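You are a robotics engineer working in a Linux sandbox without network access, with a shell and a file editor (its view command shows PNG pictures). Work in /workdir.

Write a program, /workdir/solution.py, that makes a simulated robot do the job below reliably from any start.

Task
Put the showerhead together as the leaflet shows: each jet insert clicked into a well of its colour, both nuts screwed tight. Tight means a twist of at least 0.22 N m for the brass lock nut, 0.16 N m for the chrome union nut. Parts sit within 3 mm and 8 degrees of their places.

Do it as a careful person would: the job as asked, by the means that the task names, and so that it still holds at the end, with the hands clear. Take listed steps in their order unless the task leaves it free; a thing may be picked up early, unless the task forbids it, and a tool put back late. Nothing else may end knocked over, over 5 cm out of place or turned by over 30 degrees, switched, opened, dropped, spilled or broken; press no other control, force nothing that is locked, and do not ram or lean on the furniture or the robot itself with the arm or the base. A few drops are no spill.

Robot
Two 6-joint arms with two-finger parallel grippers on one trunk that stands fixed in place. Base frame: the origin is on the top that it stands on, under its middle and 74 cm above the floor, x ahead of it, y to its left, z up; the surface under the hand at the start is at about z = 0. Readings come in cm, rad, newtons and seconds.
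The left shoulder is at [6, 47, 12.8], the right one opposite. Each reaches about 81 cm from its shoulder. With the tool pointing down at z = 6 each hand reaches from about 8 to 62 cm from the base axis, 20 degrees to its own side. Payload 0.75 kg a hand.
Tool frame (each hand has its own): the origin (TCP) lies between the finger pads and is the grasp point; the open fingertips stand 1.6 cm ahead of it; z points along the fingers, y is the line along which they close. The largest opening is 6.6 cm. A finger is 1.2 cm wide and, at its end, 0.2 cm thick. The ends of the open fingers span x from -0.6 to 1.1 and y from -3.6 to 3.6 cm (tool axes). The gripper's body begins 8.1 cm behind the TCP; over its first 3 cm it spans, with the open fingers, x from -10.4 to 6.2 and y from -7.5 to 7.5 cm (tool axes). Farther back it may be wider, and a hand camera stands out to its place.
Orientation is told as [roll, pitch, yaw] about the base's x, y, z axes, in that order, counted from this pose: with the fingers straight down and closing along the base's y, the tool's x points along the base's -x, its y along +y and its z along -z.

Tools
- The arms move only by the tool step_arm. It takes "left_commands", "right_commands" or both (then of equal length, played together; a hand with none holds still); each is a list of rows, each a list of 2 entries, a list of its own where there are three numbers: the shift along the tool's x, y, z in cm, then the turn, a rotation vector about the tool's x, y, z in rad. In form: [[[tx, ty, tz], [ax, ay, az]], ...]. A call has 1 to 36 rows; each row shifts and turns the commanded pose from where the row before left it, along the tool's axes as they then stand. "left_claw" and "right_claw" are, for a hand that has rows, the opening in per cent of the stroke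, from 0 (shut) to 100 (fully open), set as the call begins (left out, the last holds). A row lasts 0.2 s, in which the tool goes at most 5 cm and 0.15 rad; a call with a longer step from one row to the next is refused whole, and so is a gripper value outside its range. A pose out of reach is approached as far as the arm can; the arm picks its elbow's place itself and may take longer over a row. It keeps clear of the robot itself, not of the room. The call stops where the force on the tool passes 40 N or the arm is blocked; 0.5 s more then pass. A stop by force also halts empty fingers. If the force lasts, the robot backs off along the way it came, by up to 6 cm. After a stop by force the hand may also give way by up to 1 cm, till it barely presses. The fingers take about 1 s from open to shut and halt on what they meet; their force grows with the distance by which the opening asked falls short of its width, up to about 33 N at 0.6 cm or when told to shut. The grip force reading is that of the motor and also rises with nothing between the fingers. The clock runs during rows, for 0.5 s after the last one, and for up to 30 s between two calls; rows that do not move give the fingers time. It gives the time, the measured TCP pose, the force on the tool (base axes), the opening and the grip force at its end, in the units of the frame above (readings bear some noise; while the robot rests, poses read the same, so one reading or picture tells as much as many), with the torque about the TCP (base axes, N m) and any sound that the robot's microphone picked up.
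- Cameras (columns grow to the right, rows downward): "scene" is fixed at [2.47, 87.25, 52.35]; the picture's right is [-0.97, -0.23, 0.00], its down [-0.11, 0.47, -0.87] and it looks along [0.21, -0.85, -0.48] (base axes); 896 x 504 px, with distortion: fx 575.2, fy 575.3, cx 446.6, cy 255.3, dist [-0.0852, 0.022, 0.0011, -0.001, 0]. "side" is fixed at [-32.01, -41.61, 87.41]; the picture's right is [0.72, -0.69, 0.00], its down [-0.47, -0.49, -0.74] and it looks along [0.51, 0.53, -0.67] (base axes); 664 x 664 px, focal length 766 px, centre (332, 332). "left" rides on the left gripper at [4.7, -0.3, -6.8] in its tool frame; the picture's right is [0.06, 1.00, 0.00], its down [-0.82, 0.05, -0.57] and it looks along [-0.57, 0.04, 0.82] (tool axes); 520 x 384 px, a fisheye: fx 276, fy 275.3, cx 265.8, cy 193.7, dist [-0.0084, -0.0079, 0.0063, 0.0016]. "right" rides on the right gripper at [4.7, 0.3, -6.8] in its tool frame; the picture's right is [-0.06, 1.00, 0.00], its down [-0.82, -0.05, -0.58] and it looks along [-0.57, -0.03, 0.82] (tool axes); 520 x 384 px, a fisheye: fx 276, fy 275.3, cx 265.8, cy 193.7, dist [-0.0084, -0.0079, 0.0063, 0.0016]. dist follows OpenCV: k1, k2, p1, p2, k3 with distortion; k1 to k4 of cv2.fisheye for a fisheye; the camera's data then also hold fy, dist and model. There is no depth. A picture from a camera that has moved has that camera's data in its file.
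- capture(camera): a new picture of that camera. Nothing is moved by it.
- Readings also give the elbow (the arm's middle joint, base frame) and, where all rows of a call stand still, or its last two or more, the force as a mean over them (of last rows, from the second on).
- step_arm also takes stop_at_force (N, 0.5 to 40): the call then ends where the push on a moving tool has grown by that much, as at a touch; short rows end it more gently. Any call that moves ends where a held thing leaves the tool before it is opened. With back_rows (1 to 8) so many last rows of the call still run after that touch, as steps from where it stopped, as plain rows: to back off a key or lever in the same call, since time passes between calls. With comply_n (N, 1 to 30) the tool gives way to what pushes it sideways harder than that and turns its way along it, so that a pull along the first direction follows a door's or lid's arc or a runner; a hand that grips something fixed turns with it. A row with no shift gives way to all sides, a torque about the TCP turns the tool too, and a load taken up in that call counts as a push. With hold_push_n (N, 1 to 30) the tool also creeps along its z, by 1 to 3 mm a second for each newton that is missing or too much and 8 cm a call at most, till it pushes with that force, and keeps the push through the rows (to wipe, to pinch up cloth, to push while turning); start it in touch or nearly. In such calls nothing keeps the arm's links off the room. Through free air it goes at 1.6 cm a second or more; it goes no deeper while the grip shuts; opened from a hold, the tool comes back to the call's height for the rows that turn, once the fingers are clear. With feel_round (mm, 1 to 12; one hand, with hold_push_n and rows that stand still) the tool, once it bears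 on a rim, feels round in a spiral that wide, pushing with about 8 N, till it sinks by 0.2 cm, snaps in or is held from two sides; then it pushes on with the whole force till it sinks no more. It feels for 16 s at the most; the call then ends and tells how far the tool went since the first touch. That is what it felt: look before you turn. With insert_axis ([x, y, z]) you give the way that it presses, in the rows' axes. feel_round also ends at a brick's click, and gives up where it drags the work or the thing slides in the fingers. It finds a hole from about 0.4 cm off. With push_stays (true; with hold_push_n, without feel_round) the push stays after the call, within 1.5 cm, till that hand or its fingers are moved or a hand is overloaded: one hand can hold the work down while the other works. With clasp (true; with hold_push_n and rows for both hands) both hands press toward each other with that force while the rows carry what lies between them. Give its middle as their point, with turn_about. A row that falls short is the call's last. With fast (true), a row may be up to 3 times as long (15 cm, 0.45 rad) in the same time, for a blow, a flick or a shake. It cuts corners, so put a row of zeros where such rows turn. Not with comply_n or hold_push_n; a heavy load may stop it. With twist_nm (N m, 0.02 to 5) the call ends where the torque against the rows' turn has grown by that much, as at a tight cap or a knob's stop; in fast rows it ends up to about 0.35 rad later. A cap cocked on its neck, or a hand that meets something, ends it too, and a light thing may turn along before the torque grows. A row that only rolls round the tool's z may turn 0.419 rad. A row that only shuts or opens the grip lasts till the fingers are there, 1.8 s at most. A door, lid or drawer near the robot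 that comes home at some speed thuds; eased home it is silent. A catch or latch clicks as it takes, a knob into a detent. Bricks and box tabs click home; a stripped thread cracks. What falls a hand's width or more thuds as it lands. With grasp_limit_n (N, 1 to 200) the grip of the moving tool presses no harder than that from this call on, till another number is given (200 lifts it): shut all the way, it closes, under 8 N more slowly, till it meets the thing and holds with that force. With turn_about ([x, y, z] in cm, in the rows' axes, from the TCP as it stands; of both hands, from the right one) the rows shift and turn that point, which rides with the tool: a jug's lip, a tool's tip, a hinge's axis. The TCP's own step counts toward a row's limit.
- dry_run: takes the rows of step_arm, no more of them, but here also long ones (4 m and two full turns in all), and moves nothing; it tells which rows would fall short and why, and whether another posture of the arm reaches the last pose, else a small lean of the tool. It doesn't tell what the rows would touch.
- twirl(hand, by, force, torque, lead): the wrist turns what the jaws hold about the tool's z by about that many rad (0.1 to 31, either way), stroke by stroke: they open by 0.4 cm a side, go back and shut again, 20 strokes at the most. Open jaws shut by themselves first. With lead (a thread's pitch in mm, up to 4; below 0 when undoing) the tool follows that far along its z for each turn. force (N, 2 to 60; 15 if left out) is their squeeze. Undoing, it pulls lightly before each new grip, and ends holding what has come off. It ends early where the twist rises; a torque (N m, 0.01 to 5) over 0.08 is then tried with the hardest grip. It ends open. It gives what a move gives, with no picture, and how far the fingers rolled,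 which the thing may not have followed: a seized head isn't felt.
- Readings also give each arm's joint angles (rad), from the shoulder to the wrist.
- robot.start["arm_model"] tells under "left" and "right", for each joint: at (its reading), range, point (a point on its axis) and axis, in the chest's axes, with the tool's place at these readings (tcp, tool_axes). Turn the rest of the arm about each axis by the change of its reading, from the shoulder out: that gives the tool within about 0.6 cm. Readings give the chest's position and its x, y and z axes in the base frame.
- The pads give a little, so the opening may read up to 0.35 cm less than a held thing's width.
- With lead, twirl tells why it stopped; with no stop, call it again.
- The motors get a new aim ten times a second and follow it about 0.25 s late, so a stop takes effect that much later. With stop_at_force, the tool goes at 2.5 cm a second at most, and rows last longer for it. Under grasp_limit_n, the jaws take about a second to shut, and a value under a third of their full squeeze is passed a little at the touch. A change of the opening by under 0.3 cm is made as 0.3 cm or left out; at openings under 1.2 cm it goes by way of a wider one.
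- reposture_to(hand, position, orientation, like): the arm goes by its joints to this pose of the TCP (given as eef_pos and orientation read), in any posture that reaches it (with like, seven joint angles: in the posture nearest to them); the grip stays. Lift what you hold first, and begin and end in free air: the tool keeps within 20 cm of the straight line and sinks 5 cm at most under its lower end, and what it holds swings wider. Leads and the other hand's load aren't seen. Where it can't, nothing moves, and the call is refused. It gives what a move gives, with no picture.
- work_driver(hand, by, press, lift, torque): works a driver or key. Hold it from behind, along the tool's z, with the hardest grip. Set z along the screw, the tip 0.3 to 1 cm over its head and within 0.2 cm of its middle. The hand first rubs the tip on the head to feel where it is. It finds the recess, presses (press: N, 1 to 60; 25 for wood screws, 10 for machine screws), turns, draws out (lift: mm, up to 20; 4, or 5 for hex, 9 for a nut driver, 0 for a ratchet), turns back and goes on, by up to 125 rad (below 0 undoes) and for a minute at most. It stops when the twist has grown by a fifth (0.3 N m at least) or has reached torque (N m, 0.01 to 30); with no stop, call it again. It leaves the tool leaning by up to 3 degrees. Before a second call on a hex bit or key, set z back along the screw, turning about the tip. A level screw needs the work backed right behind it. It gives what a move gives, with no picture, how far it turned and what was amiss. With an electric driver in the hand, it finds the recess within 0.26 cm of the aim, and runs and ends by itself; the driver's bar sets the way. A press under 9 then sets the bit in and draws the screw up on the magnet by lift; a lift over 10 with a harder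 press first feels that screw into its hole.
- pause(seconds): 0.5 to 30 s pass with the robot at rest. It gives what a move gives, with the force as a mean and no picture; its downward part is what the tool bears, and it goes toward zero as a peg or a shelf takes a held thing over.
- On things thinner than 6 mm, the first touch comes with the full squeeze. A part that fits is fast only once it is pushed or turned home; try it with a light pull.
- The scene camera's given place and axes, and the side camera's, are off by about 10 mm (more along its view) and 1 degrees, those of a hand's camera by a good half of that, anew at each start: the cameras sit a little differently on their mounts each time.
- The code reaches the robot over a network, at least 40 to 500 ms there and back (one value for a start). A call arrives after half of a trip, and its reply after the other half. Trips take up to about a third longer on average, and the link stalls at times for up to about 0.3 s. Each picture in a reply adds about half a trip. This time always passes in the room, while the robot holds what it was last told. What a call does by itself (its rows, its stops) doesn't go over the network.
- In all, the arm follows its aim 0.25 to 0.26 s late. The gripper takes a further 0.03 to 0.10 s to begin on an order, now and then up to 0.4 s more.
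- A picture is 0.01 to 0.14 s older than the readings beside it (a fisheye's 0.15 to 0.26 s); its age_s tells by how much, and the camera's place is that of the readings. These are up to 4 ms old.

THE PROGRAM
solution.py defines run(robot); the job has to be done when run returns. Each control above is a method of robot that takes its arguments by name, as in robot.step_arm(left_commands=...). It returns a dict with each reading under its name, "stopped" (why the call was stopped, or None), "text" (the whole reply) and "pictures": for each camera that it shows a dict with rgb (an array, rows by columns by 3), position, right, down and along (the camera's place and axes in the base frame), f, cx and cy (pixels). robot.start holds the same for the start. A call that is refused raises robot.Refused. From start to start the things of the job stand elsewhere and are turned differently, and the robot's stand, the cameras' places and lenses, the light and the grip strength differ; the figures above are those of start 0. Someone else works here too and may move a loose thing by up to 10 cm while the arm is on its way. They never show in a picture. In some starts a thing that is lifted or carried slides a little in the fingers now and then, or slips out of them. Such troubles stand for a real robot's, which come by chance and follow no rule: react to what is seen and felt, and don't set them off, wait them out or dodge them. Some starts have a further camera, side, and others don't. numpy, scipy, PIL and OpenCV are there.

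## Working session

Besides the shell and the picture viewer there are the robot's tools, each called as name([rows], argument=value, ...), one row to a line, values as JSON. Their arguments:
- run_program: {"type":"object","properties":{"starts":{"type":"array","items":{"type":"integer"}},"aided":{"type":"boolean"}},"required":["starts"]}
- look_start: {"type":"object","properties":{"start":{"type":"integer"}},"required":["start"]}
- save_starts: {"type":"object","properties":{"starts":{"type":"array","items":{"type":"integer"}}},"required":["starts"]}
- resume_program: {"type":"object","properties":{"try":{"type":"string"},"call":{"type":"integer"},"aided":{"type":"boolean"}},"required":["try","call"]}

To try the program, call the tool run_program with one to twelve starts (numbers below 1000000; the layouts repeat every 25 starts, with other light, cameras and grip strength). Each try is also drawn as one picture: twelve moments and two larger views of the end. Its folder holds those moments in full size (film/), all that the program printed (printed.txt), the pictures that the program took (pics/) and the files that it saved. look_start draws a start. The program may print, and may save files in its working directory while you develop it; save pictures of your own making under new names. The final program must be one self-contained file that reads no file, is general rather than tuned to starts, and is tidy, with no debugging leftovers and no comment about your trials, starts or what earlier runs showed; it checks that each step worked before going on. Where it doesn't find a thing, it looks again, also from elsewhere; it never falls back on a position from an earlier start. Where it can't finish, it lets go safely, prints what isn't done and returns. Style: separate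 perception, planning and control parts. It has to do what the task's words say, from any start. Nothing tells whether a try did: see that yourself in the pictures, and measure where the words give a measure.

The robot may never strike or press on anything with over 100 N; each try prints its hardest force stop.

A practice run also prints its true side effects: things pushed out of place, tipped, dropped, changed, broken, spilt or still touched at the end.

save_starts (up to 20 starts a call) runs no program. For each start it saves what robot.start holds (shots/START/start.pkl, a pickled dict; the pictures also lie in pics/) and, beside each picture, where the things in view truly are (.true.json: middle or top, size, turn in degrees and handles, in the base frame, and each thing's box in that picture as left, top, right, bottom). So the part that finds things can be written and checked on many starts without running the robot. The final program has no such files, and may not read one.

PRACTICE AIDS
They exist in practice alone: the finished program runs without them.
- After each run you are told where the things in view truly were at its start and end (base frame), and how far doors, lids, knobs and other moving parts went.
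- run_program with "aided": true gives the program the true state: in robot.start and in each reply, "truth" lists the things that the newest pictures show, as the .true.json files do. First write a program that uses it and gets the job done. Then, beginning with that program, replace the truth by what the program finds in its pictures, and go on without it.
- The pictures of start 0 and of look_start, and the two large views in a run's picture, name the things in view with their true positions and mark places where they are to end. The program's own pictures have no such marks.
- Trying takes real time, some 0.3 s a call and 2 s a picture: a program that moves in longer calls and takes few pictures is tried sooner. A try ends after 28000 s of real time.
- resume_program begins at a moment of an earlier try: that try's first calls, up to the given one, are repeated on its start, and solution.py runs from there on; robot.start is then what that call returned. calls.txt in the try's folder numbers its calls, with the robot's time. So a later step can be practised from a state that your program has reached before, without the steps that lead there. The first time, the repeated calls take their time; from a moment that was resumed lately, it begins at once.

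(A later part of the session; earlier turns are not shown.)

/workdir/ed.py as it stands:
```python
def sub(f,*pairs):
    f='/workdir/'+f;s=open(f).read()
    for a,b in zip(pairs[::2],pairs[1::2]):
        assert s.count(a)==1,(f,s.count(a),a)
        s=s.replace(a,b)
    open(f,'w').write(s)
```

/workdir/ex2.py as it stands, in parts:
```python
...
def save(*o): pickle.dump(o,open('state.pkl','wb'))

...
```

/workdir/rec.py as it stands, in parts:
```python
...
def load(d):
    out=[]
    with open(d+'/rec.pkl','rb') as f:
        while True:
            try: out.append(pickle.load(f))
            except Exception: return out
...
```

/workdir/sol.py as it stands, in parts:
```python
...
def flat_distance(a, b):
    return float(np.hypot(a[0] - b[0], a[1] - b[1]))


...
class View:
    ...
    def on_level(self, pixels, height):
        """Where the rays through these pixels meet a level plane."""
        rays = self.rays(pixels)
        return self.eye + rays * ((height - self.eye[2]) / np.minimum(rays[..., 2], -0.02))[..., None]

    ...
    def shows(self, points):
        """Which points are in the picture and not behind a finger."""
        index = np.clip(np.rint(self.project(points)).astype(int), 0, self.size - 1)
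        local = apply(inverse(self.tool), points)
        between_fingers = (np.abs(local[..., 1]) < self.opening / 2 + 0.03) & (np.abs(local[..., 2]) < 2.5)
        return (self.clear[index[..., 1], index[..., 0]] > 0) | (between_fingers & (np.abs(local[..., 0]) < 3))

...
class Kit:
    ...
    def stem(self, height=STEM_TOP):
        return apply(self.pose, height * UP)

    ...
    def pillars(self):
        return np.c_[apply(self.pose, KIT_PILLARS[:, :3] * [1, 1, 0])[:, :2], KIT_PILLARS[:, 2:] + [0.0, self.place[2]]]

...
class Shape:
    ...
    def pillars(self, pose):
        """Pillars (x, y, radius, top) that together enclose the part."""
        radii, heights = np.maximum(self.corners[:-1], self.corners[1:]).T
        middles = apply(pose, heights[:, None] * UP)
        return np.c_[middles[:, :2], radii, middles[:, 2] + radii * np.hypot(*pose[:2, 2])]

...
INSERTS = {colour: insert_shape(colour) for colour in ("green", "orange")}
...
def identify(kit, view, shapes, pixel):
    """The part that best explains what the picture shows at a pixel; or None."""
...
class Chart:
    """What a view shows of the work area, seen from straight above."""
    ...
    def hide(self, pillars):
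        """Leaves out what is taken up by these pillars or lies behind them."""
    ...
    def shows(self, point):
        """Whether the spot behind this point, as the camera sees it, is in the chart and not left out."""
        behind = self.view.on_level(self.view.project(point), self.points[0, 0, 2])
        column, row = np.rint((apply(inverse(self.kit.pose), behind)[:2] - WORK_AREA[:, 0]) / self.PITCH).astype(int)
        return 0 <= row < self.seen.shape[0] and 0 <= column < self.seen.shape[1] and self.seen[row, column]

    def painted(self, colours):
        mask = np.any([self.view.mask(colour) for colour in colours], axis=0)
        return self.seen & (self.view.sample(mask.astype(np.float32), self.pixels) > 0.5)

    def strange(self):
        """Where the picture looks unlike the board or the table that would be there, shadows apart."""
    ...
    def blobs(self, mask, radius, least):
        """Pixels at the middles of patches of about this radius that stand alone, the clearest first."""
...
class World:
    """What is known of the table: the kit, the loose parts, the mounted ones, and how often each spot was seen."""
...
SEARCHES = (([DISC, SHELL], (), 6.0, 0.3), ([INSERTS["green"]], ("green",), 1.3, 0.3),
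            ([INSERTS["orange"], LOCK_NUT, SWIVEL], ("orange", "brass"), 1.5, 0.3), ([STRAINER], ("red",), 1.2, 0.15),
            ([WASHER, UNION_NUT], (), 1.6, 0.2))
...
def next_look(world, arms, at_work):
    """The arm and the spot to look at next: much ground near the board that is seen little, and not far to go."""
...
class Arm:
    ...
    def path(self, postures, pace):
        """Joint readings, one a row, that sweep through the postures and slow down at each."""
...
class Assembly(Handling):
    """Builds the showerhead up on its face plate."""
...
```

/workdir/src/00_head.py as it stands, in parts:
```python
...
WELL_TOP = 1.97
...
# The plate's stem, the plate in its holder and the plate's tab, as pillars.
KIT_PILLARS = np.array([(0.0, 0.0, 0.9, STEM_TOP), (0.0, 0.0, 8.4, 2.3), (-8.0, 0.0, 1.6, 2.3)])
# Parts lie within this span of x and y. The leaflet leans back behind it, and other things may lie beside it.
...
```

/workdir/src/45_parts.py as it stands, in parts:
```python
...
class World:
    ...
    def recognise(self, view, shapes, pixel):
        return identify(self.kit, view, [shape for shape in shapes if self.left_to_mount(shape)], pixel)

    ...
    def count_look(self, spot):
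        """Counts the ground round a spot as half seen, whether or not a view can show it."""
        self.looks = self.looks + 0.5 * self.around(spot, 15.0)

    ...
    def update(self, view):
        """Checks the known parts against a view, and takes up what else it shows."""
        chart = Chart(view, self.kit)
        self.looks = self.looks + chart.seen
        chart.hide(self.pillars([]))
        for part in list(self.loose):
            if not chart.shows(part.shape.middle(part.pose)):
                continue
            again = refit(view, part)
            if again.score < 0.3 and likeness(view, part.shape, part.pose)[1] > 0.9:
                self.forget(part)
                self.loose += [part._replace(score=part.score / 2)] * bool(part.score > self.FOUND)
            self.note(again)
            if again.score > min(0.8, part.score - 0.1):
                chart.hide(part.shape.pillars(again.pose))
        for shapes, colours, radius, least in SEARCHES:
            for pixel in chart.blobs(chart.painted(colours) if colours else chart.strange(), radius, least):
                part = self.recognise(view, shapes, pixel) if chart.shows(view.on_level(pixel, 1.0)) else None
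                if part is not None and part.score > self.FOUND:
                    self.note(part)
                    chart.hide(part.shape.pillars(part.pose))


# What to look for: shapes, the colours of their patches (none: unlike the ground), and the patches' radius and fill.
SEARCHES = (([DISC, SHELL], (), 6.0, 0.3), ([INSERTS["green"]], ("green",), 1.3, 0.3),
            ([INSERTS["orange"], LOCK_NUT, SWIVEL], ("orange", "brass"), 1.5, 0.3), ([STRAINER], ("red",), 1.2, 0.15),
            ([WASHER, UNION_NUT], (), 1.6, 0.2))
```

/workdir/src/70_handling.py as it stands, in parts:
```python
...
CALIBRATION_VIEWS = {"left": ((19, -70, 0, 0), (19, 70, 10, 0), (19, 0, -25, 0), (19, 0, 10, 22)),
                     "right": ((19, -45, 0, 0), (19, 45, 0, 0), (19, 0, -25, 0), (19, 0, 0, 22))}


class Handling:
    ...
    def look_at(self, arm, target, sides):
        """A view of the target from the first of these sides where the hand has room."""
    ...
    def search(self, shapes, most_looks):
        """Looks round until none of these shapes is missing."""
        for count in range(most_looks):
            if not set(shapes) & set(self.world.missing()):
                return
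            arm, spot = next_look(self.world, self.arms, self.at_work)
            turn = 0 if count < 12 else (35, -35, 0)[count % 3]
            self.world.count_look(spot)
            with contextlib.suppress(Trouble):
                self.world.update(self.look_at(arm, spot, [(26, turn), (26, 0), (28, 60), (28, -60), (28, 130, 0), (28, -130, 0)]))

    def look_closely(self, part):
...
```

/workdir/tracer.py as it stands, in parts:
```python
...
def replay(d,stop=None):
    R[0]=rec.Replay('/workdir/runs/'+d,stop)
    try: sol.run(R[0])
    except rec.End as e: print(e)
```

```bash
cd /workdir && cat rec.py && cat snap.py && cat t_held.py | head -40 && cat lg.sh && ls runs | tail -20 && ls snaps | head -50
```

```text
"""dev: records every call and reply; Replay feeds them back offline."""
import pickle,time,sys,traceback,cv2,numpy as np
def pack(r):
    r=dict(r)
    if r.get('pictures'):
        r['pictures']={k:{**p,'rgb':cv2.imencode('.png',np.ascontiguousarray(p['rgb']),[cv2.IMWRITE_PNG_COMPRESSION,1])[1]} for k,p in r['pictures'].items()}
    return r
def unpack(r):
    r=dict(r)
    if r.get('pictures'): r['pictures']={k:{**p,'rgb':cv2.imdecode(p['rgb'],1)} for k,p in r['pictures'].items()}
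    return r
class Rec:
    def __init__(s,robot):
        s._r=robot;s.start=robot.start;s.Refused=robot.Refused;s._f=open('rec.pkl','wb');s.n=0;s.last=robot.start;s.truth=robot.start.get('truth')
        pickle.dump(('start',{},pack(robot.start)),s._f)
    def __getattr__(s,name):
        def call(**kw):
            try: r=getattr(s._r,name)(**kw)
            except s.Refused as e:
                pickle.dump((name,kw,{'refused':str(e)}),s._f);s._f.flush();raise
            s.n+=1;s.last=r;s.truth=r.get('truth',s.truth)
            pickle.dump((name,kw,pack(r)),s._f);s._f.flush();return r
        return call
def load(d):
    out=[]
    with open(d+'/rec.pkl','rb') as f:
        while True:
            try: out.append(pickle.load(f))
            except Exception: return out
class End(BaseException): pass
class Replay:
    class Refused(Exception): pass
    def __init__(s,d,stop=None): s.L=load(d);s.start=s.last=unpack(s.L[0][2]);s.n=0;s.stop=stop;s.truth=s.start.get('truth')
    def __getattr__(s,name):
        def call(**kw):
            s.n+=1
            if s.n>=len(s.L) or (s.stop and s.n>s.stop): raise End('end')
            n,k,r=s.L[s.n]
            if n!=name: raise End(f'diverged at {s.n}: {n} recorded, {name} asked')
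            if 'refused' in r: raise s.Refused(r['refused'])
            s.last=r;s.truth=r.get('truth',s.truth);return unpack(r)
        return call
def wrap(fn):
    def run(robot):
        so=sys.stdout;sys.stdout=open('out.txt','w',buffering=1);t=time.time();c=time.process_time()
        try: fn(Rec(robot))
        except Exception: traceback.print_exc(file=sys.stdout);print(traceback.format_exc()[-300:],file=so)
        print('real',round(time.time()-t),'cpu',round(time.process_time()-c));sys.stdout.close();sys.stdout=so
    return run
"""dev: snap.py DIR N.. replays a run with its own code and pickles the Assembly as it is when call N+1 is asked for."""
import sys,os;d=sys.argv[1];NS=[int(n) for n in sys.argv[2:]]
sys.path.insert(0,'/workdir/runs/'+d)
import io,contextlib,tracer,sol,rec,snapio
A=[];init=sol.Assembly.__init__
def i(s,*a): init(s,*a);A.append(s)
sol.Assembly.__init__=i
get=rec.Replay.__getattr__
def g(s,name):
    f=get(s,name)
    def call(**kw):
        if s.n in NS: snapio.save(A[0],s,f'/workdir/snaps/{d}_{s.n}.pkl')
        return f(**kw)
    return call
rec.Replay.__getattr__=g
with contextlib.redirect_stdout(io.StringIO()) as o: tracer.replay(d,max(NS))
print(o.getvalue()[-300:])
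"""dev: collects fit_held calls of runs into held.pkl: (run, n, view, shape name, hold, truth)."""
import sys;d=sys.argv[1]
sys.path.insert(0,'/workdir/runs/'+d)
import io,contextlib,tracer,sol,rec,snapio,copy
OUT=[]
def hk(r,v,sh,h): OUT.append((d,tracer.R[0].n,copy.copy(v),sh,h.copy(),r,[t for t in tracer.R[0].truth or [] if t['name']==sh.name]))
tracer.HOOK['fit_held']=hk
with contextlib.redirect_stdout(io.StringIO()) as o: tracer.replay(d)
snapio.save(OUT,tracer.R[0],f'/workdir/snaps/held_{d}.pkl');print(d,len(OUT),o.getvalue()[-60:])
#!/bin/bash
# lg.sh run 'from-pattern' lines
awk -v pat="$2" '$0~pat{p=1} p' /workdir/runs/$1/out.txt | grep -v 'next_look' | sed 's/  */ /g; s/ snaps[0-9]*//' | cut -c1-${4:-170} | head -${3:-30}
018_start8
019_start1
020_start1
021_start1
022_start1
023_start1
024_start1
025_start52
025_start53
025_start54
025_start56
025_start57
025_start61
025_start62
025_start63
025_start64
025_start68
025_start72
025_start73
026_start54
018_start11_536.pkl
018_start11_548.pkl
018_start11_562.pkl
018_start1_355.pkl
018_start1_369.pkl
018_start3_526.pkl
018_start4_368.pkl
025_start53_550.pkl
held_025_start52.pkl
held_025_start56.pkl
held_025_start61.pkl
held_025_start62.pkl
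held_025_start64.pkl
held_025_start72.pkl
held_strainer.pkl
```

```bash
cd /workdir && cat > t_plate.py <<'EOF'
"""dev: replays a run; at each picture before the disc, looks for inserts on the plate (false positives)."""
import sys;d=sys.argv[1]
sys.path.insert(0,'/workdir/runs/'+d)
import io,contextlib,tracer,sol,rec,snapio,copy
OUT=[]
A=[];init=sol.Assembly.__init__
def i(s,*a): init(s,*a);A.append(s)
sol.Assembly.__init__=i
look=sol.Arm.look
def lk(a):
    v=look(a);w=A[0].world
    if A[0].stack is not None and a.load is None:
        if any(p.shape is sol.DISC for p in w.mounted): raise rec.End('disc')
        OUT.append((tracer.R[0].n,copy.copy(v),list(w.mounted),copy.deepcopy(w.kit),w.fixed))
    return v
sol.Arm.look=lk
with contextlib.redirect_stdout(io.StringIO()) as o: tracer.replay(d)
snapio.save(OUT,tracer.R[0],f'/workdir/snaps/plate_{d}.pkl');print(d,len(OUT),o.getvalue()[-60:])
EOF
(timeout 500 python3 t_plate.py 025_start52 & timeout 500 python3 t_plate.py 025_start64; wait); for r in 56 61 62 72; do grep -B12 -m1 'slipped' runs/025_start$r/out.txt | cut -c1-150 | grep -E 'shut|step|slipped|take'; done
```

```text
025_start64 32 5 0.01 2.43] sl0.9 share0.61 err[-0.33  0.1  -0.  ] T0
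disc

025_start52 35 3 0.02 2.34] sl0.6 share0.55 err[ 0.29 -0.29  0.02] T0
disc

[120 t294]   step -> heard: snap foot[38.21 10.06  1.28] F[ 1.84 -2.16 12.19] o2.25 snaps2
[128 t294]  take <green jet insert [27.48 -0.84  1.8 ] t0 h-144 s0.96 d13 err[-0.42  0.16 -0.1 ] T0><grasp c0.0 L slant-0 tilt0 yaw-66>
[135 t322]   shut ->  tip[27.54 -0.93  1.68] F[ 0.79 -0.79  3.36] o2.25 snaps2
[137 t326]   step -> stopped in row 7 (left hand): the held thing left the tool; the commanded pose is now the measured one foot[27.65 -1.28  3.81] F[
[137 t326]   take TROUBLE the green jet insert slipped out of the fingers
[117 t251]   step -> heard: snap foot[38.38  9.81  1.53] F[ 2.23 -2.78 13.61] o2.22 snaps3
[125 t251]  take <green jet insert [ 24.07 -14.5    1.88] t0 h-143 s0.92 d27 err[-0.13 -0.2  -0.02] T0><grasp c2.6 R slant-0 tilt0 yaw61>
[134 t290]   shut ->  tip[ 23.89 -14.6    1.98] F[-0.82 -1.06  0.  ] o2.22
[138 t296]   step -> stopped in row 5 (right hand): the held thing left the tool; the commanded pose is now the measured one foot[24.07 -7.16  4.45] F
[138 t296]   put_down TROUBLE the green jet insert slipped out of the fingers
[539 t1193]  take <red strainer [18.45 27.41  1.2 ] t26 h-179 s0.94 d14 err[0.15 0.11 0.1 ] T26><grasp c0.6 L slant-0 tilt26 yaw-14>
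[545 t1229]   shut ->  tip[18.51 27.2   1.13] F[0.   0.77 0.16] o1.17 snaps6
[560 t1250]  take <red strainer [15.34 24.1   0.69] t0 h67 s0.99 d16 err[ 0.14  0.1  -0.01] T0><grasp c0.0 L slant-0 tilt0 yaw-68>
[567 t1273]   shut ->  tip[15.14 24.49  0.62] F[ 0.01 -0.17  1.14] o1.21 snaps6
[569 t1277]   step -> stopped in row 6 (left hand): the held thing left the tool; the commanded pose is now the measured one foot[15.16 24.39  3.55] F
[569 t1277]   take TROUBLE the red strainer slipped out of the fingers
[718 t1719]   shut ->  tip[12.35 24.28  0.52] F[0.07 0.02 3.27] o1.18 snaps6
[733 t1736]  take <red strainer [12.57 23.13  0.59] t0 h58 s0.98 d16 err[ 0.37  0.13 -0.11] T0><grasp c0.0 L slant-0 tilt0 yaw-75>
[739 t1757]   shut ->  tip[12.59 23.15  0.61] F[ 0.16 -0.01  2.55] o1.18 snaps6
[743 t1764]   step -> stopped in row 8 (left hand): the held thing left the tool; the commanded pose is now the measured one foot[12.67 23.33  1.28] F
[743 t1764]   put_down TROUBLE the red strainer slipped out of the fingers
```

```bash
cd /workdir && cat > t_plate2.py <<'EOF'
import sol,snapio,numpy as np,time
from sol import *
np.set_printoptions(precision=2,suppress=True)
for d in ('025_start52','025_start64'):
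    L=snapio.load(None,'plate_'+d);t=time.time()
    for n,v,mounted,kit,fixed in L:
        w=World([[0,0,0]]);w.fixed=fixed;w.kit=kit;w.mounted=mounted
        c=Chart(v,kit)
        c.hide(np.vstack([fixed,kit.pillars()[:1]]+[p.shape.pillars(p.pose) for p in mounted]))
        out=[]
        for shapes,colours,radius,least in SEARCHES:
            for px in c.blobs(c.painted(colours) if colours else c.strange(),radius,least):
                if flat_distance(v.on_level(px,2.0),kit.stem())<8.5 and c.shows(v.on_level(px,1.0)):
                    p=identify(kit,v,shapes,px)
                    if p is not None: out.append(f"{p.shape.name[:8]} {p.score:.2f}")
        print(d[-2:],n,len(mounted),out)
    print(time.time()-t)
EOF
timeout 560 python3 t_plate2.py
```

```text
52 24 0 ['green je 0.39', 'green je 0.37', 'rubber w 0.54', 'chrome u 0.52']
52 26 0 []
52 29 0 []
52 31 0 ['rubber w 0.34', 'rubber w 0.25', 'chrome u 0.20', 'chrome u 0.40', 'rubber w 0.00']
52 33 0 ['green je 0.42', 'rubber w 0.51', 'chrome u 0.53', 'chrome u 0.26']
52 35 0 ['green je 0.15', 'green je 0.14', 'brass sw 0.27', 'brass sw 0.25', 'chrome u 0.14', 'chrome u 0.06', 'chrome u 0.35', 'rubber w 0.27', 'chrome u 0.32', 'chrome u 0.38', 'chrome u 0.05']
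52 37 0 ['green je 0.28', 'brass sw 0.21', 'chrome u 0.06', 'chrome u 0.32', 'rubber w 0.17', 'rubber w 0.20', 'chrome u 0.25', 'chrome u 0.12', 'chrome u 0.25', 'chrome u 0.08']
52 39 0 ['rubber w 0.41']
52 41 0 []
52 44 0 []
52 47 0 ['rubber w 0.38']
52 73 1 ['green je 0.41', 'green je 0.14', 'orange j 0.26', 'brass sw 0.22', 'rubber w 0.29', 'chrome u 0.09', 'rubber w 0.13', 'rubber w 0.38', 'chrome u 0.22', 'chrome u 0.28']
52 75 1 ['orange j 0.23', 'orange j 0.43', 'chrome u 0.07', 'rubber w 0.27', 'chrome u 0.28', 'rubber w 0.07', 'chrome u 0.27', 'chrome u 0.11', 'chrome u 0.14', 'chrome u 0.28']
52 77 1 ['brass sw 0.22', 'rubber w 0.20', 'chrome u 0.45']
52 107 2 ['orange j 0.20', 'chrome u 0.10', 'chrome u 0.35', 'rubber w 0.13', 'rubber w 0.15', 'chrome u 0.12', 'chrome u 0.27', 'chrome u 0.29', 'chrome u 0.30']
52 109 2 ['green je 0.14', 'brass sw 0.28', 'brass sw 0.23', 'rubber w 0.03', 'chrome u 0.29', 'rubber w 0.09', 'chrome u 0.35', 'rubber w 0.03', 'chrome u 0.32']
52 111 2 []
52 147 3 ['orange j 0.23', 'chrome u 0.09', 'rubber w 0.34', 'rubber w 0.13', 'rubber w 0.13', 'chrome u 0.31', 'chrome u 0.09', 'chrome u 0.26', 'chrome u 0.31']
52 149 3 ['green je 0.14', 'brass sw 0.27', 'chrome u 0.03', 'chrome u 0.10', 'chrome u 0.32', 'chrome u 0.18', 'rubber w 0.03', 'rubber w 0.00']
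52 152 3 []
52 172 3 ['green je 0.15', 'green je 0.27', 'orange j 0.17', 'brass sw 0.10', 'chrome u 0.33', 'rubber w 0.01']
52 197 4 ['orange j 0.21', 'chrome u 0.23', 'rubber w 0.35', 'rubber w 0.06', 'rubber w 0.18', 'chrome u 0.12', 'chrome u 0.27', 'chrome u 0.31', 'chrome u 0.32']
52 199 4 ['brass sw 0.24', 'rubber w 0.08', 'chrome u 0.05', 'chrome u 0.33', 'chrome u 0.21', 'rubber w 0.05', 'chrome u 0.30']
52 201 4 []
52 226 4 ['chrome u 0.37', 'rubber w 0.01', 'rubber w 0.23']
52 228 4 ['orange j 0.11']
52 253 5 ['brass sw 0.25', 'rubber w 0.04', 'chrome u 0.03', 'chrome u 0.35', 'chrome u 0.06', 'chrome u 0.24', 'chrome u 0.28']
52 255 5 ['orange j 0.26', 'rubber w 0.03', 'rubber w 0.34', 'rubber w 0.19', 'rubber w 0.09', 'chrome u 0.24', 'chrome u 0.26', 'chrome u 0.07', 'chrome u 0.33']
52 258 5 []
52 260 5 []
52 278 5 ['chrome u 0.20', 'rubber w 0.33', 'chrome u 0.34', 'chrome u 0.24']
52 281 5 ['rubber w 0.18', 'chrome u 0.18', 'rubber w 0.09', 'rubber w 0.02']
52 309 6 ['chrome u 0.14', 'rubber w 0.37', 'chrome u 0.29', 'rubber w 0.24', 'chrome u 0.00', 'chrome u 0.29', 'chrome u 0.10', 'chrome u 0.10']
52 311 6 ['rubber w 0.05', 'chrome u 0.05', 'rubber w 0.08', 'chrome u 0.03', 'chrome u 0.29', 'chrome u 0.27']
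52 313 6 []
58.958041191101074
64 24 0 ['green je 0.39', 'green je 0.39', 'green je 0.38', 'orange j 0.31', 'orange j 0.35', 'rubber w 0.55', 'chrome u 0.39', 'chrome u 0.38']
64 26 0 ['rubber w 0.56']
64 29 0 ['rubber w 0.25']
64 31 0 ['green je 0.28', 'green je 0.31', 'green je 0.35', 'orange j 0.32', 'brass sw 0.40', 'brass sw 0.47', 'chrome u 0.36', 'chrome u 0.34', 'rubber w 0.27', 'chrome u 0.42', 'chrome u 0.48']
64 33 0 []
64 35 0 ['green je 0.11', 'green je 0.18', 'green je 0.21', 'green je 0.18', 'orange j 0.24', 'brass sw 0.28', 'brass sw 0.18', 'brass sw 0.49', 'chrome u 0.02', 'chrome u 0.23', 'chrome u 0.04', 'chrome u 0.18', 'chrome u 0.35', 'chrome u 0.24', 'chrome u 0.18']
64 37 0 ['green je 0.15', 'orange j 0.26', 'chrome u 0.26', 'rubber w 0.06', 'chrome u 0.33', 'chrome u 0.06', 'chrome u 0.32', 'chrome u 0.27', 'chrome u 0.23', 'chrome u 0.28']
64 40 0 []
64 43 0 []
64 70 1 ['green je 0.15', 'orange j 0.26', 'orange j 0.20', 'chrome u 0.02', 'rubber w 0.28', 'chrome u 0.32', 'rubber w 0.10', 'chrome u 0.23', 'chrome u 0.29', 'chrome u 0.19']
64 72 1 ['green je 0.14', 'green je 0.18', 'brass sw 0.29', 'chrome u 0.35', 'chrome u 0.19', 'chrome u 0.38', 'chrome u 0.09', 'chrome u 0.29', 'chrome u 0.32', 'chrome u 0.09']
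64 74 1 []
64 100 2 ['green je 0.10', 'green je 0.17', 'green je 0.20', 'orange j 0.22', 'chrome u 0.35', 'chrome u 0.30', 'chrome u 0.11', 'chrome u 0.11', 'chrome u 0.10', 'chrome u 0.30', 'chrome u 0.33']
64 102 2 ['green je 0.22', 'orange j 0.29', 'rubber w 0.27', 'chrome u 0.00', 'chrome u 0.27', 'rubber w 0.09', 'chrome u 0.30', 'chrome u 0.32', 'chrome u 0.10', 'chrome u 0.28']
64 105 2 []
64 108 2 ['brass sw 0.23', 'chrome u 0.30', 'chrome u 0.04', 'chrome u 0.04']
64 144 3 ['green je 0.16', 'green je 0.17', 'brass sw 0.24', 'brass sw 0.24', 'chrome u 0.28', 'chrome u 0.14', 'rubber w 0.11', 'chrome u 0.32', 'rubber w 0.02', 'chrome u 0.32', 'rubber w 0.02']
64 146 3 ['orange j 0.31', 'rubber w 0.22', 'chrome u 0.00', 'chrome u 0.32', 'rubber w 0.10', 'chrome u 0.31', 'chrome u 0.23', 'chrome u 0.07', 'chrome u 0.28']
64 149 3 []
64 171 3 ['green je 0.15', 'green je 0.28', 'brass sw 0.24', 'chrome u 0.25', 'rubber w 0.00', 'rubber w 0.08']
64 198 4 ['back she 0.25', 'orange j 0.25', 'rubber w 0.25', 'chrome u 0.06', 'rubber w 0.09', 'chrome u 0.22', 'chrome u 0.22', 'chrome u 0.24', 'chrome u 0.03', 'chrome u 0.13']
64 200 4 ['green je 0.18', 'brass sw 0.28', 'chrome u 0.34', 'rubber w 0.06', 'chrome u 0.16', 'chrome u 0.12', 'rubber w 0.11', 'chrome u 0.29', 'chrome u 0.15']
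64 203 4 []
64 221 4 ['green je 0.24', 'green je 0.28', 'orange j 0.23', 'chrome u 0.29', 'chrome u 0.03']
64 253 5 ['rubber w 0.24', 'rubber w 0.09', 'chrome u 0.02', 'chrome u 0.27', 'chrome u 0.27', 'chrome u 0.20', 'chrome u 0.06', 'chrome u 0.12']
64 255 5 ['green je 0.17', 'chrome u 0.16', 'rubber w 0.15', 'rubber w 0.11', 'chrome u 0.23', 'chrome u 0.20', 'rubber w 0.01', 'chrome u 0.12']
64 258 5 []
64 277 5 ['green je 0.29', 'green je 0.28', 'rubber w 0.28', 'chrome u 0.18', 'chrome u 0.37']
64 280 5 ['green je 0.28', 'chrome u 0.20', 'chrome u 0.08', 'rubber w 0.08', 'rubber w 0.00']
64 305 6 ['back she 0.25', 'rubber w 0.16', 'rubber w 0.18', 'chrome u 0.03', 'rubber w 0.09', 'chrome u 0.27', 'chrome u 0.25', 'chrome u 0.07']
64 307 6 ['chrome u 0.28', 'chrome u 0.09', 'rubber w 0.09', 'chrome u 0.25', 'chrome u 0.14', 'rubber w 0.05', 'chrome u 0.16']
64 309 6 []
58.28463792800903
```

```bash
cd /workdir && grep -c next_look runs/025_start*/out.txt | tr '\n' ' ' && python3 - <<'EOF'
from ed import sub
sub('src/45_parts.py','''                chart.hide(part.shape.pillars(again.pose))
        for shapes, colours, radius, least in SEARCHES:
            for pixel in chart.blobs(chart.painted(colours) if colours else chart.strange(), radius, least):
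                part = self.recognise(view, shapes, pixel) if chart.shows(view.on_level(pixel, 1.0)) else None
''','''                chart.hide(part.shape.pillars(again.pose))
        self.scan(chart, SEARCHES)

    def scan_plate(self, view):
        """Takes up the inserts that a view shows lying loose on the face plate."""
        chart = Chart(view, self.kit)
        chart.hide(np.vstack([self.kit.pillars()[:1]] + [part.shape.pillars(part.pose) for part in self.mounted]))
        self.scan(chart, [([shape], (colour,), 1.3, 0.3) for colour, shape in INSERTS.items()])

    def scan(self, chart, searches):
        view = chart.view
        for shapes, colours, radius, least in searches:
            for pixel in chart.blobs(chart.painted(colours) if colours else chart.strange(), radius, least):
                part = self.recognise(view, shapes, pixel) if chart.shows(view.on_level(pixel, 1.0)) else None
''')
sub('src/00_head.py','(0.0, 0.0, 8.4, 2.3), (-8.0, 0.0, 1.6, 2.3)','(0.0, 0.0, 8.4, 2.1), (-8.0, 0.0, 1.6, 2.3)')
sub('src/70_handling.py','''        """Looks round until none of these shapes is missing."""
        for count in range(most_looks):
            if not set(shapes) & set(self.world.missing()):
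                return
            arm, spot = next_look(self.world, self.arms, self.at_work)
            turn = 0 if count < 12 else (35, -35, 0)[count % 3]
            self.world.count_look(spot)
            with contextlib.suppress(Trouble):
                self.world.update(self.look_at(arm, spot, [(26, turn), (26, 0), (28, 60), (28, -60), (28, 130, 0), (28, -130, 0)]))
''','''        """Looks round until none of these shapes is missing: at the ground, and for inserts also at the face plate."""
        for count in range(most_looks):
            missing = set(shapes) & set(self.world.missing())
            if not missing:
                return
            turn = 0 if count < 12 else (35, -35, 0)[count % 3]
            with contextlib.suppress(Trouble):
                if count >= 12 and count % 4 == 0 and missing & set(INSERTS.values()):
                    self.world.scan_plate(self.look_at(self.builder, self.world.kit.stem(WELL_TOP), [(19, 2 * turn, 15)]))
                else:
                    arm, spot = next_look(self.world, self.arms, self.at_work)
                    self.world.count_look(spot)
                    self.world.update(self.look_at(arm, spot, [(26, turn), *SEARCH_VIEWS]))
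''','''                     "right": ((19, -45, 0, 0), (19, 45, 0, 0), (19, 0, -25, 0), (19, 0, 0, 22))}
''','''                     "right": ((19, -45, 0, 0), (19, 45, 0, 0), (19, 0, -25, 0), (19, 0, 0, 22))}
SEARCH_VIEWS = ((26, 0), (28, 60), (28, -60), (28, 130, 0), (28, -130, 0))
''')
EOF
python3 build.py && cp devsol.py solution.py && python3 -c "import sol"
```

```text
runs/025_start52/out.txt:5 runs/025_start53/out.txt:4 runs/025_start54/out.txt:8 runs/025_start56/out.txt:24 runs/025_start57/out.txt:5 runs/025_start61/out.txt:7 runs/025_start62/out.txt:6 runs/025_start63/out.txt:6 runs/025_start64/out.txt:5 runs/025_start68/out.txt:5 runs/025_start72/out.txt:76 runs/025_start73/out.txt:3 2215 lines
```

```bash
cd /workdir && for r in 56 72; do echo == $r; awk '/next_look/{n++; if(n%8==1)print; next} /TROUBLE|take <|prepare|look_closely|^[a-z]/{print}' runs/025_start$r/out.txt | sed 's/  */ /g' | cut -c1-170 | head -48; done
```

```text
== 56
[22 t0] next_look -> (right, [34.98 -7.88 0.79]) missing 13
[39 t0] next_look -> (left, [40.87 16.15 0.79]) missing 1
[58 t0] next_look -> (left, [40.87 16.15 0.79]) missing 1
[69 t0] prepare -> 
[69 t0] take <orange jet insert [21.25 -7.57 1.72] t0 h-7 s0.86 d26 err[-0.15 0.03 -0.18] T0><grasp c0.0 L slant-0 tilt0 yaw-74>
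[98 t236] take <green jet insert [21.2 14.7 1.77] t0 h130 s0.94 d29 err[-0.2 0.1 -0.13] T0><grasp c0.0 L slant-0 tilt0 yaw-65>
[128 t294] take <green jet insert [27.48 -0.84 1.8 ] t0 h-144 s0.96 d13 err[-0.42 0.16 -0.1 ] T0><grasp c0.0 L slant-0 tilt0 yaw-66>
[137 t326] take TROUBLE the green jet insert slipped out of the fingers
green jet insert: the green jet insert slipped out of the fingers
[139 t326] take <green jet insert [27.71 -1.19 1.72] t0 h67 s0.88 d27 err[-0.29 0.11 -0.18] T0><grasp c0.1 L slant-0 tilt0 yaw-111>
[172 t378] take <orange jet insert [10.76 7.46 0.88] t0 h3 s0.95 d19 err[-0.34 -0.04 -0.12] T0><grasp c0.0 L slant-0 tilt0 yaw-68>
[174 t378] look_closely <orange jet insert [35.27 53.02 1.12] t92 h-60 s0.55 d34 err[-1.13 39.32 -1.28] T0>
[179 t378] look_closely <orange jet insert [30.22 53.1 1.14] t93 h-152 s0.61 d26 err[-6.18 39.4 -1.26] T0>
[187 t378] take <orange jet insert [10.61 13.45 0.84] t0 h30 s0.69 d29 err[-0.29 0.05 -0.16] T0><grasp c0.0 L slant-0 tilt0 yaw-82>
[216 t475] take <green jet insert [ 24.21 -13.98 1.83] t0 h63 s0.98 d15 err[-0.39 0.12 -0.07] T0><grasp c2.5 R slant-0 tilt0 yaw61>
[235 t530] take <green jet insert [22.94 1.06 1.75] t0 h0 s0.56 d38 err[-0.36 0.06 -0.15] T0><grasp c0.0 L slant-0 tilt0 yaw-70>
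[273 t590] take <orange jet insert [ 19.61 -14.83 1.81] t0 h84 s0.96 d16 err[-0.39 0.07 -0.09] T0><grasp c2.6 R slant-0 tilt0 yaw67>
[293 t646] take <orange jet insert [22.94 1.06 1.75] t0 h0 s0.56 d38 err[-0.26 0.06 -0.15] T0><grasp c0.0 L slant-0 tilt0 yaw-70>
[328 t700] take <spreader disc [38.71 32.6 1.68] t0 h-132 s0.95 d28 err[-0.29 0.1 -0.12] T0><grasp c0.0 L slant-0 tilt0 yaw-24>
[362 t768] take <back shell [ 39.03 -11.39 3.1 ] t0 h31 s0.72 d23 err[-0.17 0.11 -0.2 ] T0><grasp c3.8 R slant-0 tilt0 yaw47>
[385 t829] take <back shell [22.96 -4.94 3.15] t0 h0 s0.56 d38 err[-0.34 -0.04 -0.15] T0><grasp c0.0 L slant-0 tilt0 yaw-72>
[415 t877] take <rubber washer [41.32 22.8 1.86] t0 h-41 s0.71 d35 err[-0.18 0.3 -0.24] T0><grasp c0.0 L slant-0 tilt0 yaw-34>
[449 t952] take <brass lock nut [ 3.72 21.34 1.15] t0 h173 s0.87 d25 err[-0.38 0.04 -0.15] T0><grasp c0.0 L slant-0 tilt0 yaw-95>
[567 t1198] take <red strainer [29.82 33.06 1.48] t0 h105 s0.89 d29 err[-0.18 0.26 -0.12] T0><grasp c0.0 L slant-0 tilt0 yaw-30>
[588 t1245] take <red strainer [29.81 33.11 1.53] t0 h83 s0.98 d17 err[-0.19 0.11 -0.07] T0><grasp c0.0 L slant-0 tilt0 yaw-30>
[609 t1281] take <red strainer [29.62 33.17 1.54] t0 h26 s0.98 d17 err[-0.28 0.17 -0.06] T0><grasp c0.0 L slant-0 tilt0 yaw-30>
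[630 t1316] take <red strainer [29.7 33.16 1.54] t0 h63 s0.98 d17 err[-0.2 0.16 -0.06] T0><grasp c0.0 L slant-0 tilt0 yaw-30>
[652 t1354] take <red strainer [29.77 33.25 1.55] t0 h80 s0.98 d17 err[-0.23 0.15 -0.05] T0><grasp c0.0 L slant-0 tilt0 yaw-30>
[685 t1413] look_closely <brass swivel [34.38 47.36 0.79] t95 h88 s0.89 d28 err[-0.22 0.26 -0.31] T98>
[687 t1413] take <brass swivel [34.29 47.28 0.77] t97 h86 s0.92 d15 err[-0.31 0.18 -0.33] T98><grasp c7.2 L slant90 tilt7 yaw86>
[710 t1490] take <brass swivel [33.86 45.12 0.76] t98 h-63 s0.88 d17 err[-0.24 0.22 -0.34] T98><grasp c5.8 L slant-54 tilt44 yaw117>
[733 t1556] take <brass swivel [33.7 45.86 2.11] t0 h158 s0.88 d17 err[-0.2 0.26 -0.09] T0><grasp c0.0 L slant-0 tilt0 yaw-2>
[761 t1604] take <chrome union nut [22.33 38.64 2.53] t0 h63 s0.89 d26 err[-0.17 0.24 0.03] T0><grasp c0.0 L slant-0 tilt0 yaw-27>
real 2842 cpu 93
== 72
[24 t0] next_look -> (right, [35.2 -8.2 0.87]) missing 13
[39 t0] prepare -> 
[39 t0] look_closely <green jet insert [18.57 11.62 1.27] t28 h179 s0.86 d27 err[ 0.17 0.02 -0.13] T29>
[41 t0] take <orange jet insert [19.75 -7.55 1.07] t0 h-167 s0.90 d28 err[-0.35 0.15 -0.83] T0><grasp c0.1 L slant-0 tilt0 yaw-46>
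[83 t174] next_look -> (left, [23.87 45.94 0.87]) missing 3
[95 t174] look_closely <orange jet insert [36.23 52.44 1.2 ] t92 h-61 s0.58 d36 err[-0.07 38.64 -1.2 ] T0>
[99 t174] look_closely <orange jet insert [31.3 52.61 1.2 ] t92 h-152 s0.62 d26 err[-5. 38.81 -1.2 ] T0>
[105 t174] next_look -> (left, [17.58 22.02 0.87]) missing 3
[121 t174] next_look -> (right, [ 11.06 -19.91 0.87]) missing 3
[137 t174] next_look -> (left, [5.35 4.17 0.87]) missing 3
[139 t174] look_closely <orange jet insert [35.14 52.72 1.21] t93 h-116 s0.69 d25 err[-1.16 38.92 -1.19] T0>
[143 t174] look_closely <orange jet insert [31.33 52.6 1.2 ] t93 h-146 s0.59 d26 err[-4.97 38.8 -1.2 ] T0>
[145 t174] look_closely <orange jet insert [36.87 52.7 1.19] t92 h-51 s0.57 d26 err[ 0.57 38.9 -1.21] T0>
[149 t174] look_closely <orange jet insert [31.32 52.61 1.22] t93 h-148 s0.64 d26 err[-4.98 38.81 -1.18] T0>
[151 t174] take <green jet insert [18.67 11.65 1.3 ] t30 h-180 s0.93 d14 err[0.37 0.05 0. ] T29><grasp c0.7 L slant-0 tilt30 yaw-15>
[194 t456] next_look -> (left, [23.8 39.94 0.87]) missing 3
[203 t456] look_closely <orange jet insert [31.32 52.57 1.21] t93 h-145 s0.59 d25 err[-4.98 38.77 -1.19] T0>
[205 t456] look_closely <orange jet insert [36.89 52.69 1.18] t92 h-53 s0.58 d26 err[ 0.59 38.89 -1.22] T0>
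[209 t456] look_closely <orange jet insert [31.3 52.59 1.2 ] t92 h-148 s0.57 d26 err[-5. 38.79 -1.2 ] T0>
[217 t456] next_look -> (right, [ 17.06 -19.98 0.87]) missing 3
[233 t456] next_look -> (right, [ 11.06 -19.91 0.87]) missing 3
[247 t456] next_look -> (left, [17.73 34.02 0.87]) missing 3
[261 t456] look_closely <orange jet insert [31.27 52.62 1.19] t91 h-139 s0.63 d26 err[-5.03 38.82 -1.21] T0>
[265 t456] next_look -> (left, [29.35 3.87 0.87]) missing 3
[272 t456] take <orange jet insert [15.52 -7.58 0.91] t0 h-60 s0.93 d29 err[ 0.12 0.12 -0.09] T0><grasp c0.0 L slant-0 tilt0 yaw-80>
[308 t781] take <green jet insert [ 22.87 -16.11 1.84] t0 h73 s0.98 d16 err[-0.13 -0.01 -0.06] T0><grasp c2.6 R slant-0 tilt0 yaw61>
[331 t846] take <green jet insert [23.32 0.94 1.82] t0 h0 s0.56 d38 err[ 0.12 -0.16 -0.08] T0><grasp c0.0 L slant-0 tilt0 yaw-69>
[334 t846] take <green jet insert [28.52 -7.49 1.82] t0 h114 s0.97 d17 err[ 0.02 -0.19 -0.08] T0><grasp c2.5 R slant-0 tilt0 yaw60>
[355 t906] take <green jet insert [23.32 0.94 1.82] t0 h0 s0.56 d38 err[ 0.12 -0.26 -0.08] T0><grasp c0.0 L slant-0 tilt0 yaw-69>
[384 t953] take <orange jet insert [ 28.79 -16.26 1.87] t0 h7 s0.90 d26 err[-0.01 0.04 -0.03] T0><grasp c2.6 R slant-0 tilt0 yaw53>
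[405 t1015] take <orange jet insert [23.32 0.94 1.82] t0 h0 s0.56 d38 err[ 0.12 -0.16 -0.08] T0><grasp c0.0 L slant-0 tilt0 yaw-69>
[435 t1063] take <green jet insert [ 23.43 -20.3 1.78] t0 h-16 s0.92 d10 err[ 0.03 -0.1 -0.12] T0><grasp c2.7 R slant-0 tilt0 yaw57>
[456 t1126] take <green jet insert [23.32 0.94 1.82] t0 h0 s0.56 d38 err[ 0.22 -0.16 -0.08] T0><grasp c0.0 L slant-0 tilt0 yaw-69>
[488 t1179] take <spreader disc [41.33 36.5 1.75] t0 h22 s0.95 d28 err[ 0.53 -0.3 -0.05] T0><grasp c0.0 L slant-0 tilt0 yaw-17>
[522 t1250] take <back shell [ 39.35 -11.69 3.4 ] t1 h-157 s0.83 d24 err[ 0.15 -0.19 0.1 ] T0><grasp c3.8 R slant-0 tilt1 yaw47>
[542 t1312] take <back shell [23.24 -5.06 3.23] t0 h0 s0.56 d38 err[ 0.04 -0.36 -0.07] T0><grasp c0.0 L slant-0 tilt0 yaw-72>
[548 t1331] take TROUBLE the fingers do not get round it
back shell: the fingers do not get round it
[548 t1331] take <back shell [23.24 -4.76 3.23] t0 h-45 s0.72 d11 err[ 0.04 -0.06 -0.07] T0><grasp c0.1 L slant-0 tilt0 yaw-27>
[587 t1392] take <rubber washer [42.01 22. 1.25] t0 h-15 s0.75 d26 err[ 0.51 -0.5 -0.85] T0><grasp c0.1 L slant-0 tilt0 yaw-35>
[620 t1472] take <brass lock nut [30.62 22.29 2.11] t0 h-128 s0.88 d24 err[ 0.42 -0.11 -0.09] T0><grasp c0.0 L slant-0 tilt0 yaw-45>
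[712 t1688] take <red strainer [12.23 24.1 0.6 ] t0 h5 s0.98 d26 err[ 0.43 0.2 -0.1 ] T0><grasp c0.0 L slant-0 tilt0 yaw-75>
[733 t1736] take <red strainer [12.57 23.13 0.59] t0 h58 s0.98 d16 err[ 0.37 0.13 -0.11] T0><grasp c0.0 L slant-0 tilt0 yaw-75>
[743 t1764] put_down TROUBLE the red strainer slipped out of the fingers
red strainer: the red strainer slipped out of the fingers
[745 t1764] take <red strainer [12.54 23.29 0.61] t0 h42 s0.98 d26 err[ 0.44 0.09 -0.09] T0><grasp c0.0 L slant-0 tilt0 yaw-75>
[767 t1800] take <red strainer [12.5 23.15 0.65] t0 h35 s0.98 d16 err[ 0.4 0.15 -0.05] T0><grasp c0.0 L slant-0 tilt0 yaw-75>
[800 t1863] take <brass swivel [13.91 30.89 2.15] t0 h-155 s0.93 d25 err[ 0.61 0.19 -0.05] T0><grasp c0.0 L slant-0 tilt0 yaw-64>
```

```bash
cd /workdir && sed -n 1,60p runs/025_start72/out.txt | sed 's/  */ /g' | cut -c1-170; ls runs/025_start72 | head -20
```

```text
[16 t0] add_kit -> MISSED
[24 t0] calibrate -> [34.43 9.81 -0.03 6.27] rms [0.4 0.3 0.4 0.2 0.6 0.4 0.6 0.6 0.2 0.6 0.2 0.2]
[24 t0] next_look -> (right, [35.2 -8.2 0.87]) missing 13
[26 t0] next_look -> (right, [ 23.06 -20.06 0.87]) missing 9
[28 t0] next_look -> (left, [29.72 33.87 0.87]) missing 6
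[31 t0] next_look -> (left, [29.5 15.87 0.87]) missing 2
[33 t0] next_look -> (left, [17.73 34.02 0.87]) missing 1
[39 t0] measure -> True [34.43 9.81 -0.02] yaw-0.7
[39 t0] prepare -> 
 <chrome union nut [25.25 41.97 2.05] t22 h90 s0.78 d25 err[ 0.65 -0.03 -0.15] T23>
 <spreader disc [41.32 36.47 1.82] t0 h-118 s0.67 d33 err[ 0.52 -0.33 0.02] T0>
 <green jet insert [18.57 11.62 1.27] t28 h179 s0.86 d27 err[ 0.17 0.02 -0.13] T29> n=13 missing ()
[39 t0] look_closely <green jet insert [18.57 11.62 1.27] t28 h179 s0.86 d27 err[ 0.17 0.02 -0.13] T29>
[41 t0] inspect -> <green jet insert [18.67 11.65 1.3 ] t30 h-180 s0.93 d14 err[ 0.27 0.05 -0.1 ] T29>
[41 t0] take <orange jet insert [19.75 -7.55 1.07] t0 h-167 s0.90 d28 err[-0.35 0.15 -0.83] T0><grasp c0.1 L slant-0 tilt0 yaw-46>
[43 t0] inspect -> <orange jet insert [20.15 -7.72 1.73] t0 h-14 s0.93 d10 err[ 0.05 -0.02 -0.17] T0>
[53 t140] shut -> tip[20.16 -7.72 1.78] F[ 1.07 -3.26 -0.31] o2.24
[56 t140] fit_held -> [0.32 0. 2.51] sl0.1 => [0.39 0. 2.46] sl0.2 share0.86 err[-0.04 -0.04 -0.07] T1
[56 t140] mount orange jet insert P[36.62 13.51 1.53]
[58 t140] fit_held -> [0.39 0. 2.46] sl0.2 => [0.4 0. 2.44] sl0.1 share0.78 err[ 0.26 -0.25 -0.08] T1
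[61 t158] settle -> [ 0.06 -0.05 0.18]
[65 t166] lower -> True foot[36.63 13.46 1.49] F[ 0.14 -0.07 8.29] o2.24
[66 t166] fit_held -> [0.4 0. 2.44] sl0.1 => [0.34 0. 2.5 ] sl-1.0 share0.75 err[ 0.22 -0.25 -0.1 ] T1
[67 t169] push -> 17.29 foot[36.67 13.49 1.47] F[ 0.69 -1.16 15.34] o2.24
[68 t171] push -> 24.34 foot[36.6 13.54 1.47] F[ 2.98 -2.76 18.25] o2.24
[69 t174] step -> heard: snap foot[36.62 13.54 1.17] F[ 3.43 -3.62 18.81] o2.26 snaps1
[69 t174] push -> 27.25 foot[36.62 13.54 1.17] F[ 3.43 -3.62 18.81] o2.26 snaps1
[77 t174] sight -> <fit [36.54 13.59 1.43] t0.4 share0.93> err[ 0.23 -0.21 -0.02] T0
[77 t174] measure -> True [34.36 9.87 -0.01] yaw-0.2
[77 t174] next_look -> (left, [41.8 39.72 0.87]) missing 3
[79 t174] next_look -> (left, [ 5.43 10.17 0.87]) missing 3
[81 t174] next_look -> (left, [ 5.65 28.16 0.87]) missing 3
[83 t174] next_look -> (left, [23.87 45.94 0.87]) missing 3
[85 t174] next_look -> (right, [ 10.98 -25.91 0.87]) missing 3
[88 t174] next_look -> (right, [ 41.05 -20.28 0.87]) missing 3
[90 t174] next_look -> (left, [41.5 15.72 0.87]) missing 3
[93 t174] next_look -> (left, [17.73 34.02 0.87]) missing 3
[95 t174] look_closely <orange jet insert [36.23 52.44 1.2 ] t92 h-61 s0.58 d36 err[-0.07 38.64 -1.2 ] T0>
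[97 t174] inspect -> None
[97 t174] next_look -> (left, [35.87 45.79 0.87]) missing 3
[99 t174] look_closely <orange jet insert [31.3 52.61 1.2 ] t92 h-152 s0.62 d26 err[-5. 38.81 -1.2 ] T0>
[101 t174] inspect -> None
[101 t174] next_look -> (left, [29.87 45.87 0.87]) missing 3
[103 t174] next_look -> (left, [29.35 3.87 0.87]) missing 3
[105 t174] next_look -> (left, [17.58 22.02 0.87]) missing 3
[107 t174] next_look -> (right, [ 17.06 -19.98 0.87]) missing 3
[110 t174] next_look -> (right, [ 41.05 -20.28 0.87]) missing 3
[112 t174] next_look -> (left, [23.8 39.94 0.87]) missing 3
[115 t174] next_look -> (left, [41.5 15.72 0.87]) missing 3
[117 t174] next_look -> (left, [5.35 4.17 0.87]) missing 3
[117 t174] next_look -> (left, [ 5.65 28.16 0.87]) missing 3
[119 t174] next_look -> (left, [23.87 45.94 0.87]) missing 3
[121 t174] next_look -> (right, [ 11.06 -19.91 0.87]) missing 3
[124 t174] next_look -> (right, [ 4.98 -25.83 0.87]) missing 3
[126 t174] next_look -> (right, [35.2 -8.2 0.87]) missing 3
[128 t174] next_look -> (right, [ 41.05 -20.28 0.87]) missing 3
[130 t174] next_look -> (left, [17.73 34.02 0.87]) missing 3
[133 t174] next_look -> (left, [5.35 4.17 0.87]) missing 3
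[133 t174] next_look -> (left, [17.73 34.02 0.87]) missing 3
[135 t174] next_look -> (left, [41.57 21.72 0.87]) missing 3
calls.txt
film
film.png
out.txt
pics
printed.txt
rec.pkl
sol.py
solution.py
tracer.py
```

```bash
cd /workdir && cat > /tmp/a.py <<'EOF'
import sys;sys.path.insert(0,'/workdir')
import rec,numpy as np
L=rec.load('/workdir/runs/025_start72')
last=None
for i,(n,k,r) in enumerate(L[:280]):
    if 'truth' in r and r['truth']:
        t=sorted((tuple(np.round(x['centre'],0)),x['tilt']) for x in r['truth'] if x['name']=='orange jet insert')
        if t!=last: print(i,n,k.get('camera'),[(tuple(map(float,a)),b) for a,b in t])
        last=t
EOF
python3 /tmp/a.py | cut -c1-170 | head -50
```

```text
0 start None [((15.0, -8.0, 1.0), 0), ((20.0, -8.0, 2.0), 0), ((29.0, -16.0, 2.0), 0)]
54 step_arm None [((15.0, -8.0, 1.0), 0), ((20.0, -8.0, 3.0), 0), ((29.0, -16.0, 2.0), 0)]
55 step_arm None [((15.0, -8.0, 1.0), 0), ((20.0, -8.0, 5.0), 1), ((29.0, -16.0, 2.0), 0)]
57 step_arm None [((15.0, -8.0, 1.0), 0), ((29.0, -16.0, 2.0), 0), ((36.0, 14.0, 4.0), 1)]
59 step_arm None [((15.0, -8.0, 1.0), 0), ((29.0, -16.0, 2.0), 0), ((36.0, 14.0, 4.0), 0)]
61 step_arm None [((15.0, -8.0, 1.0), 0), ((29.0, -16.0, 2.0), 0), ((36.0, 14.0, 3.0), 0)]
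65 step_arm None [((15.0, -8.0, 1.0), 0), ((29.0, -16.0, 2.0), 0), ((36.0, 14.0, 2.0), 1)]
69 step_arm None [((15.0, -8.0, 1.0), 0), ((29.0, -16.0, 2.0), 0), ((36.0, 14.0, 2.0), 0)]
```

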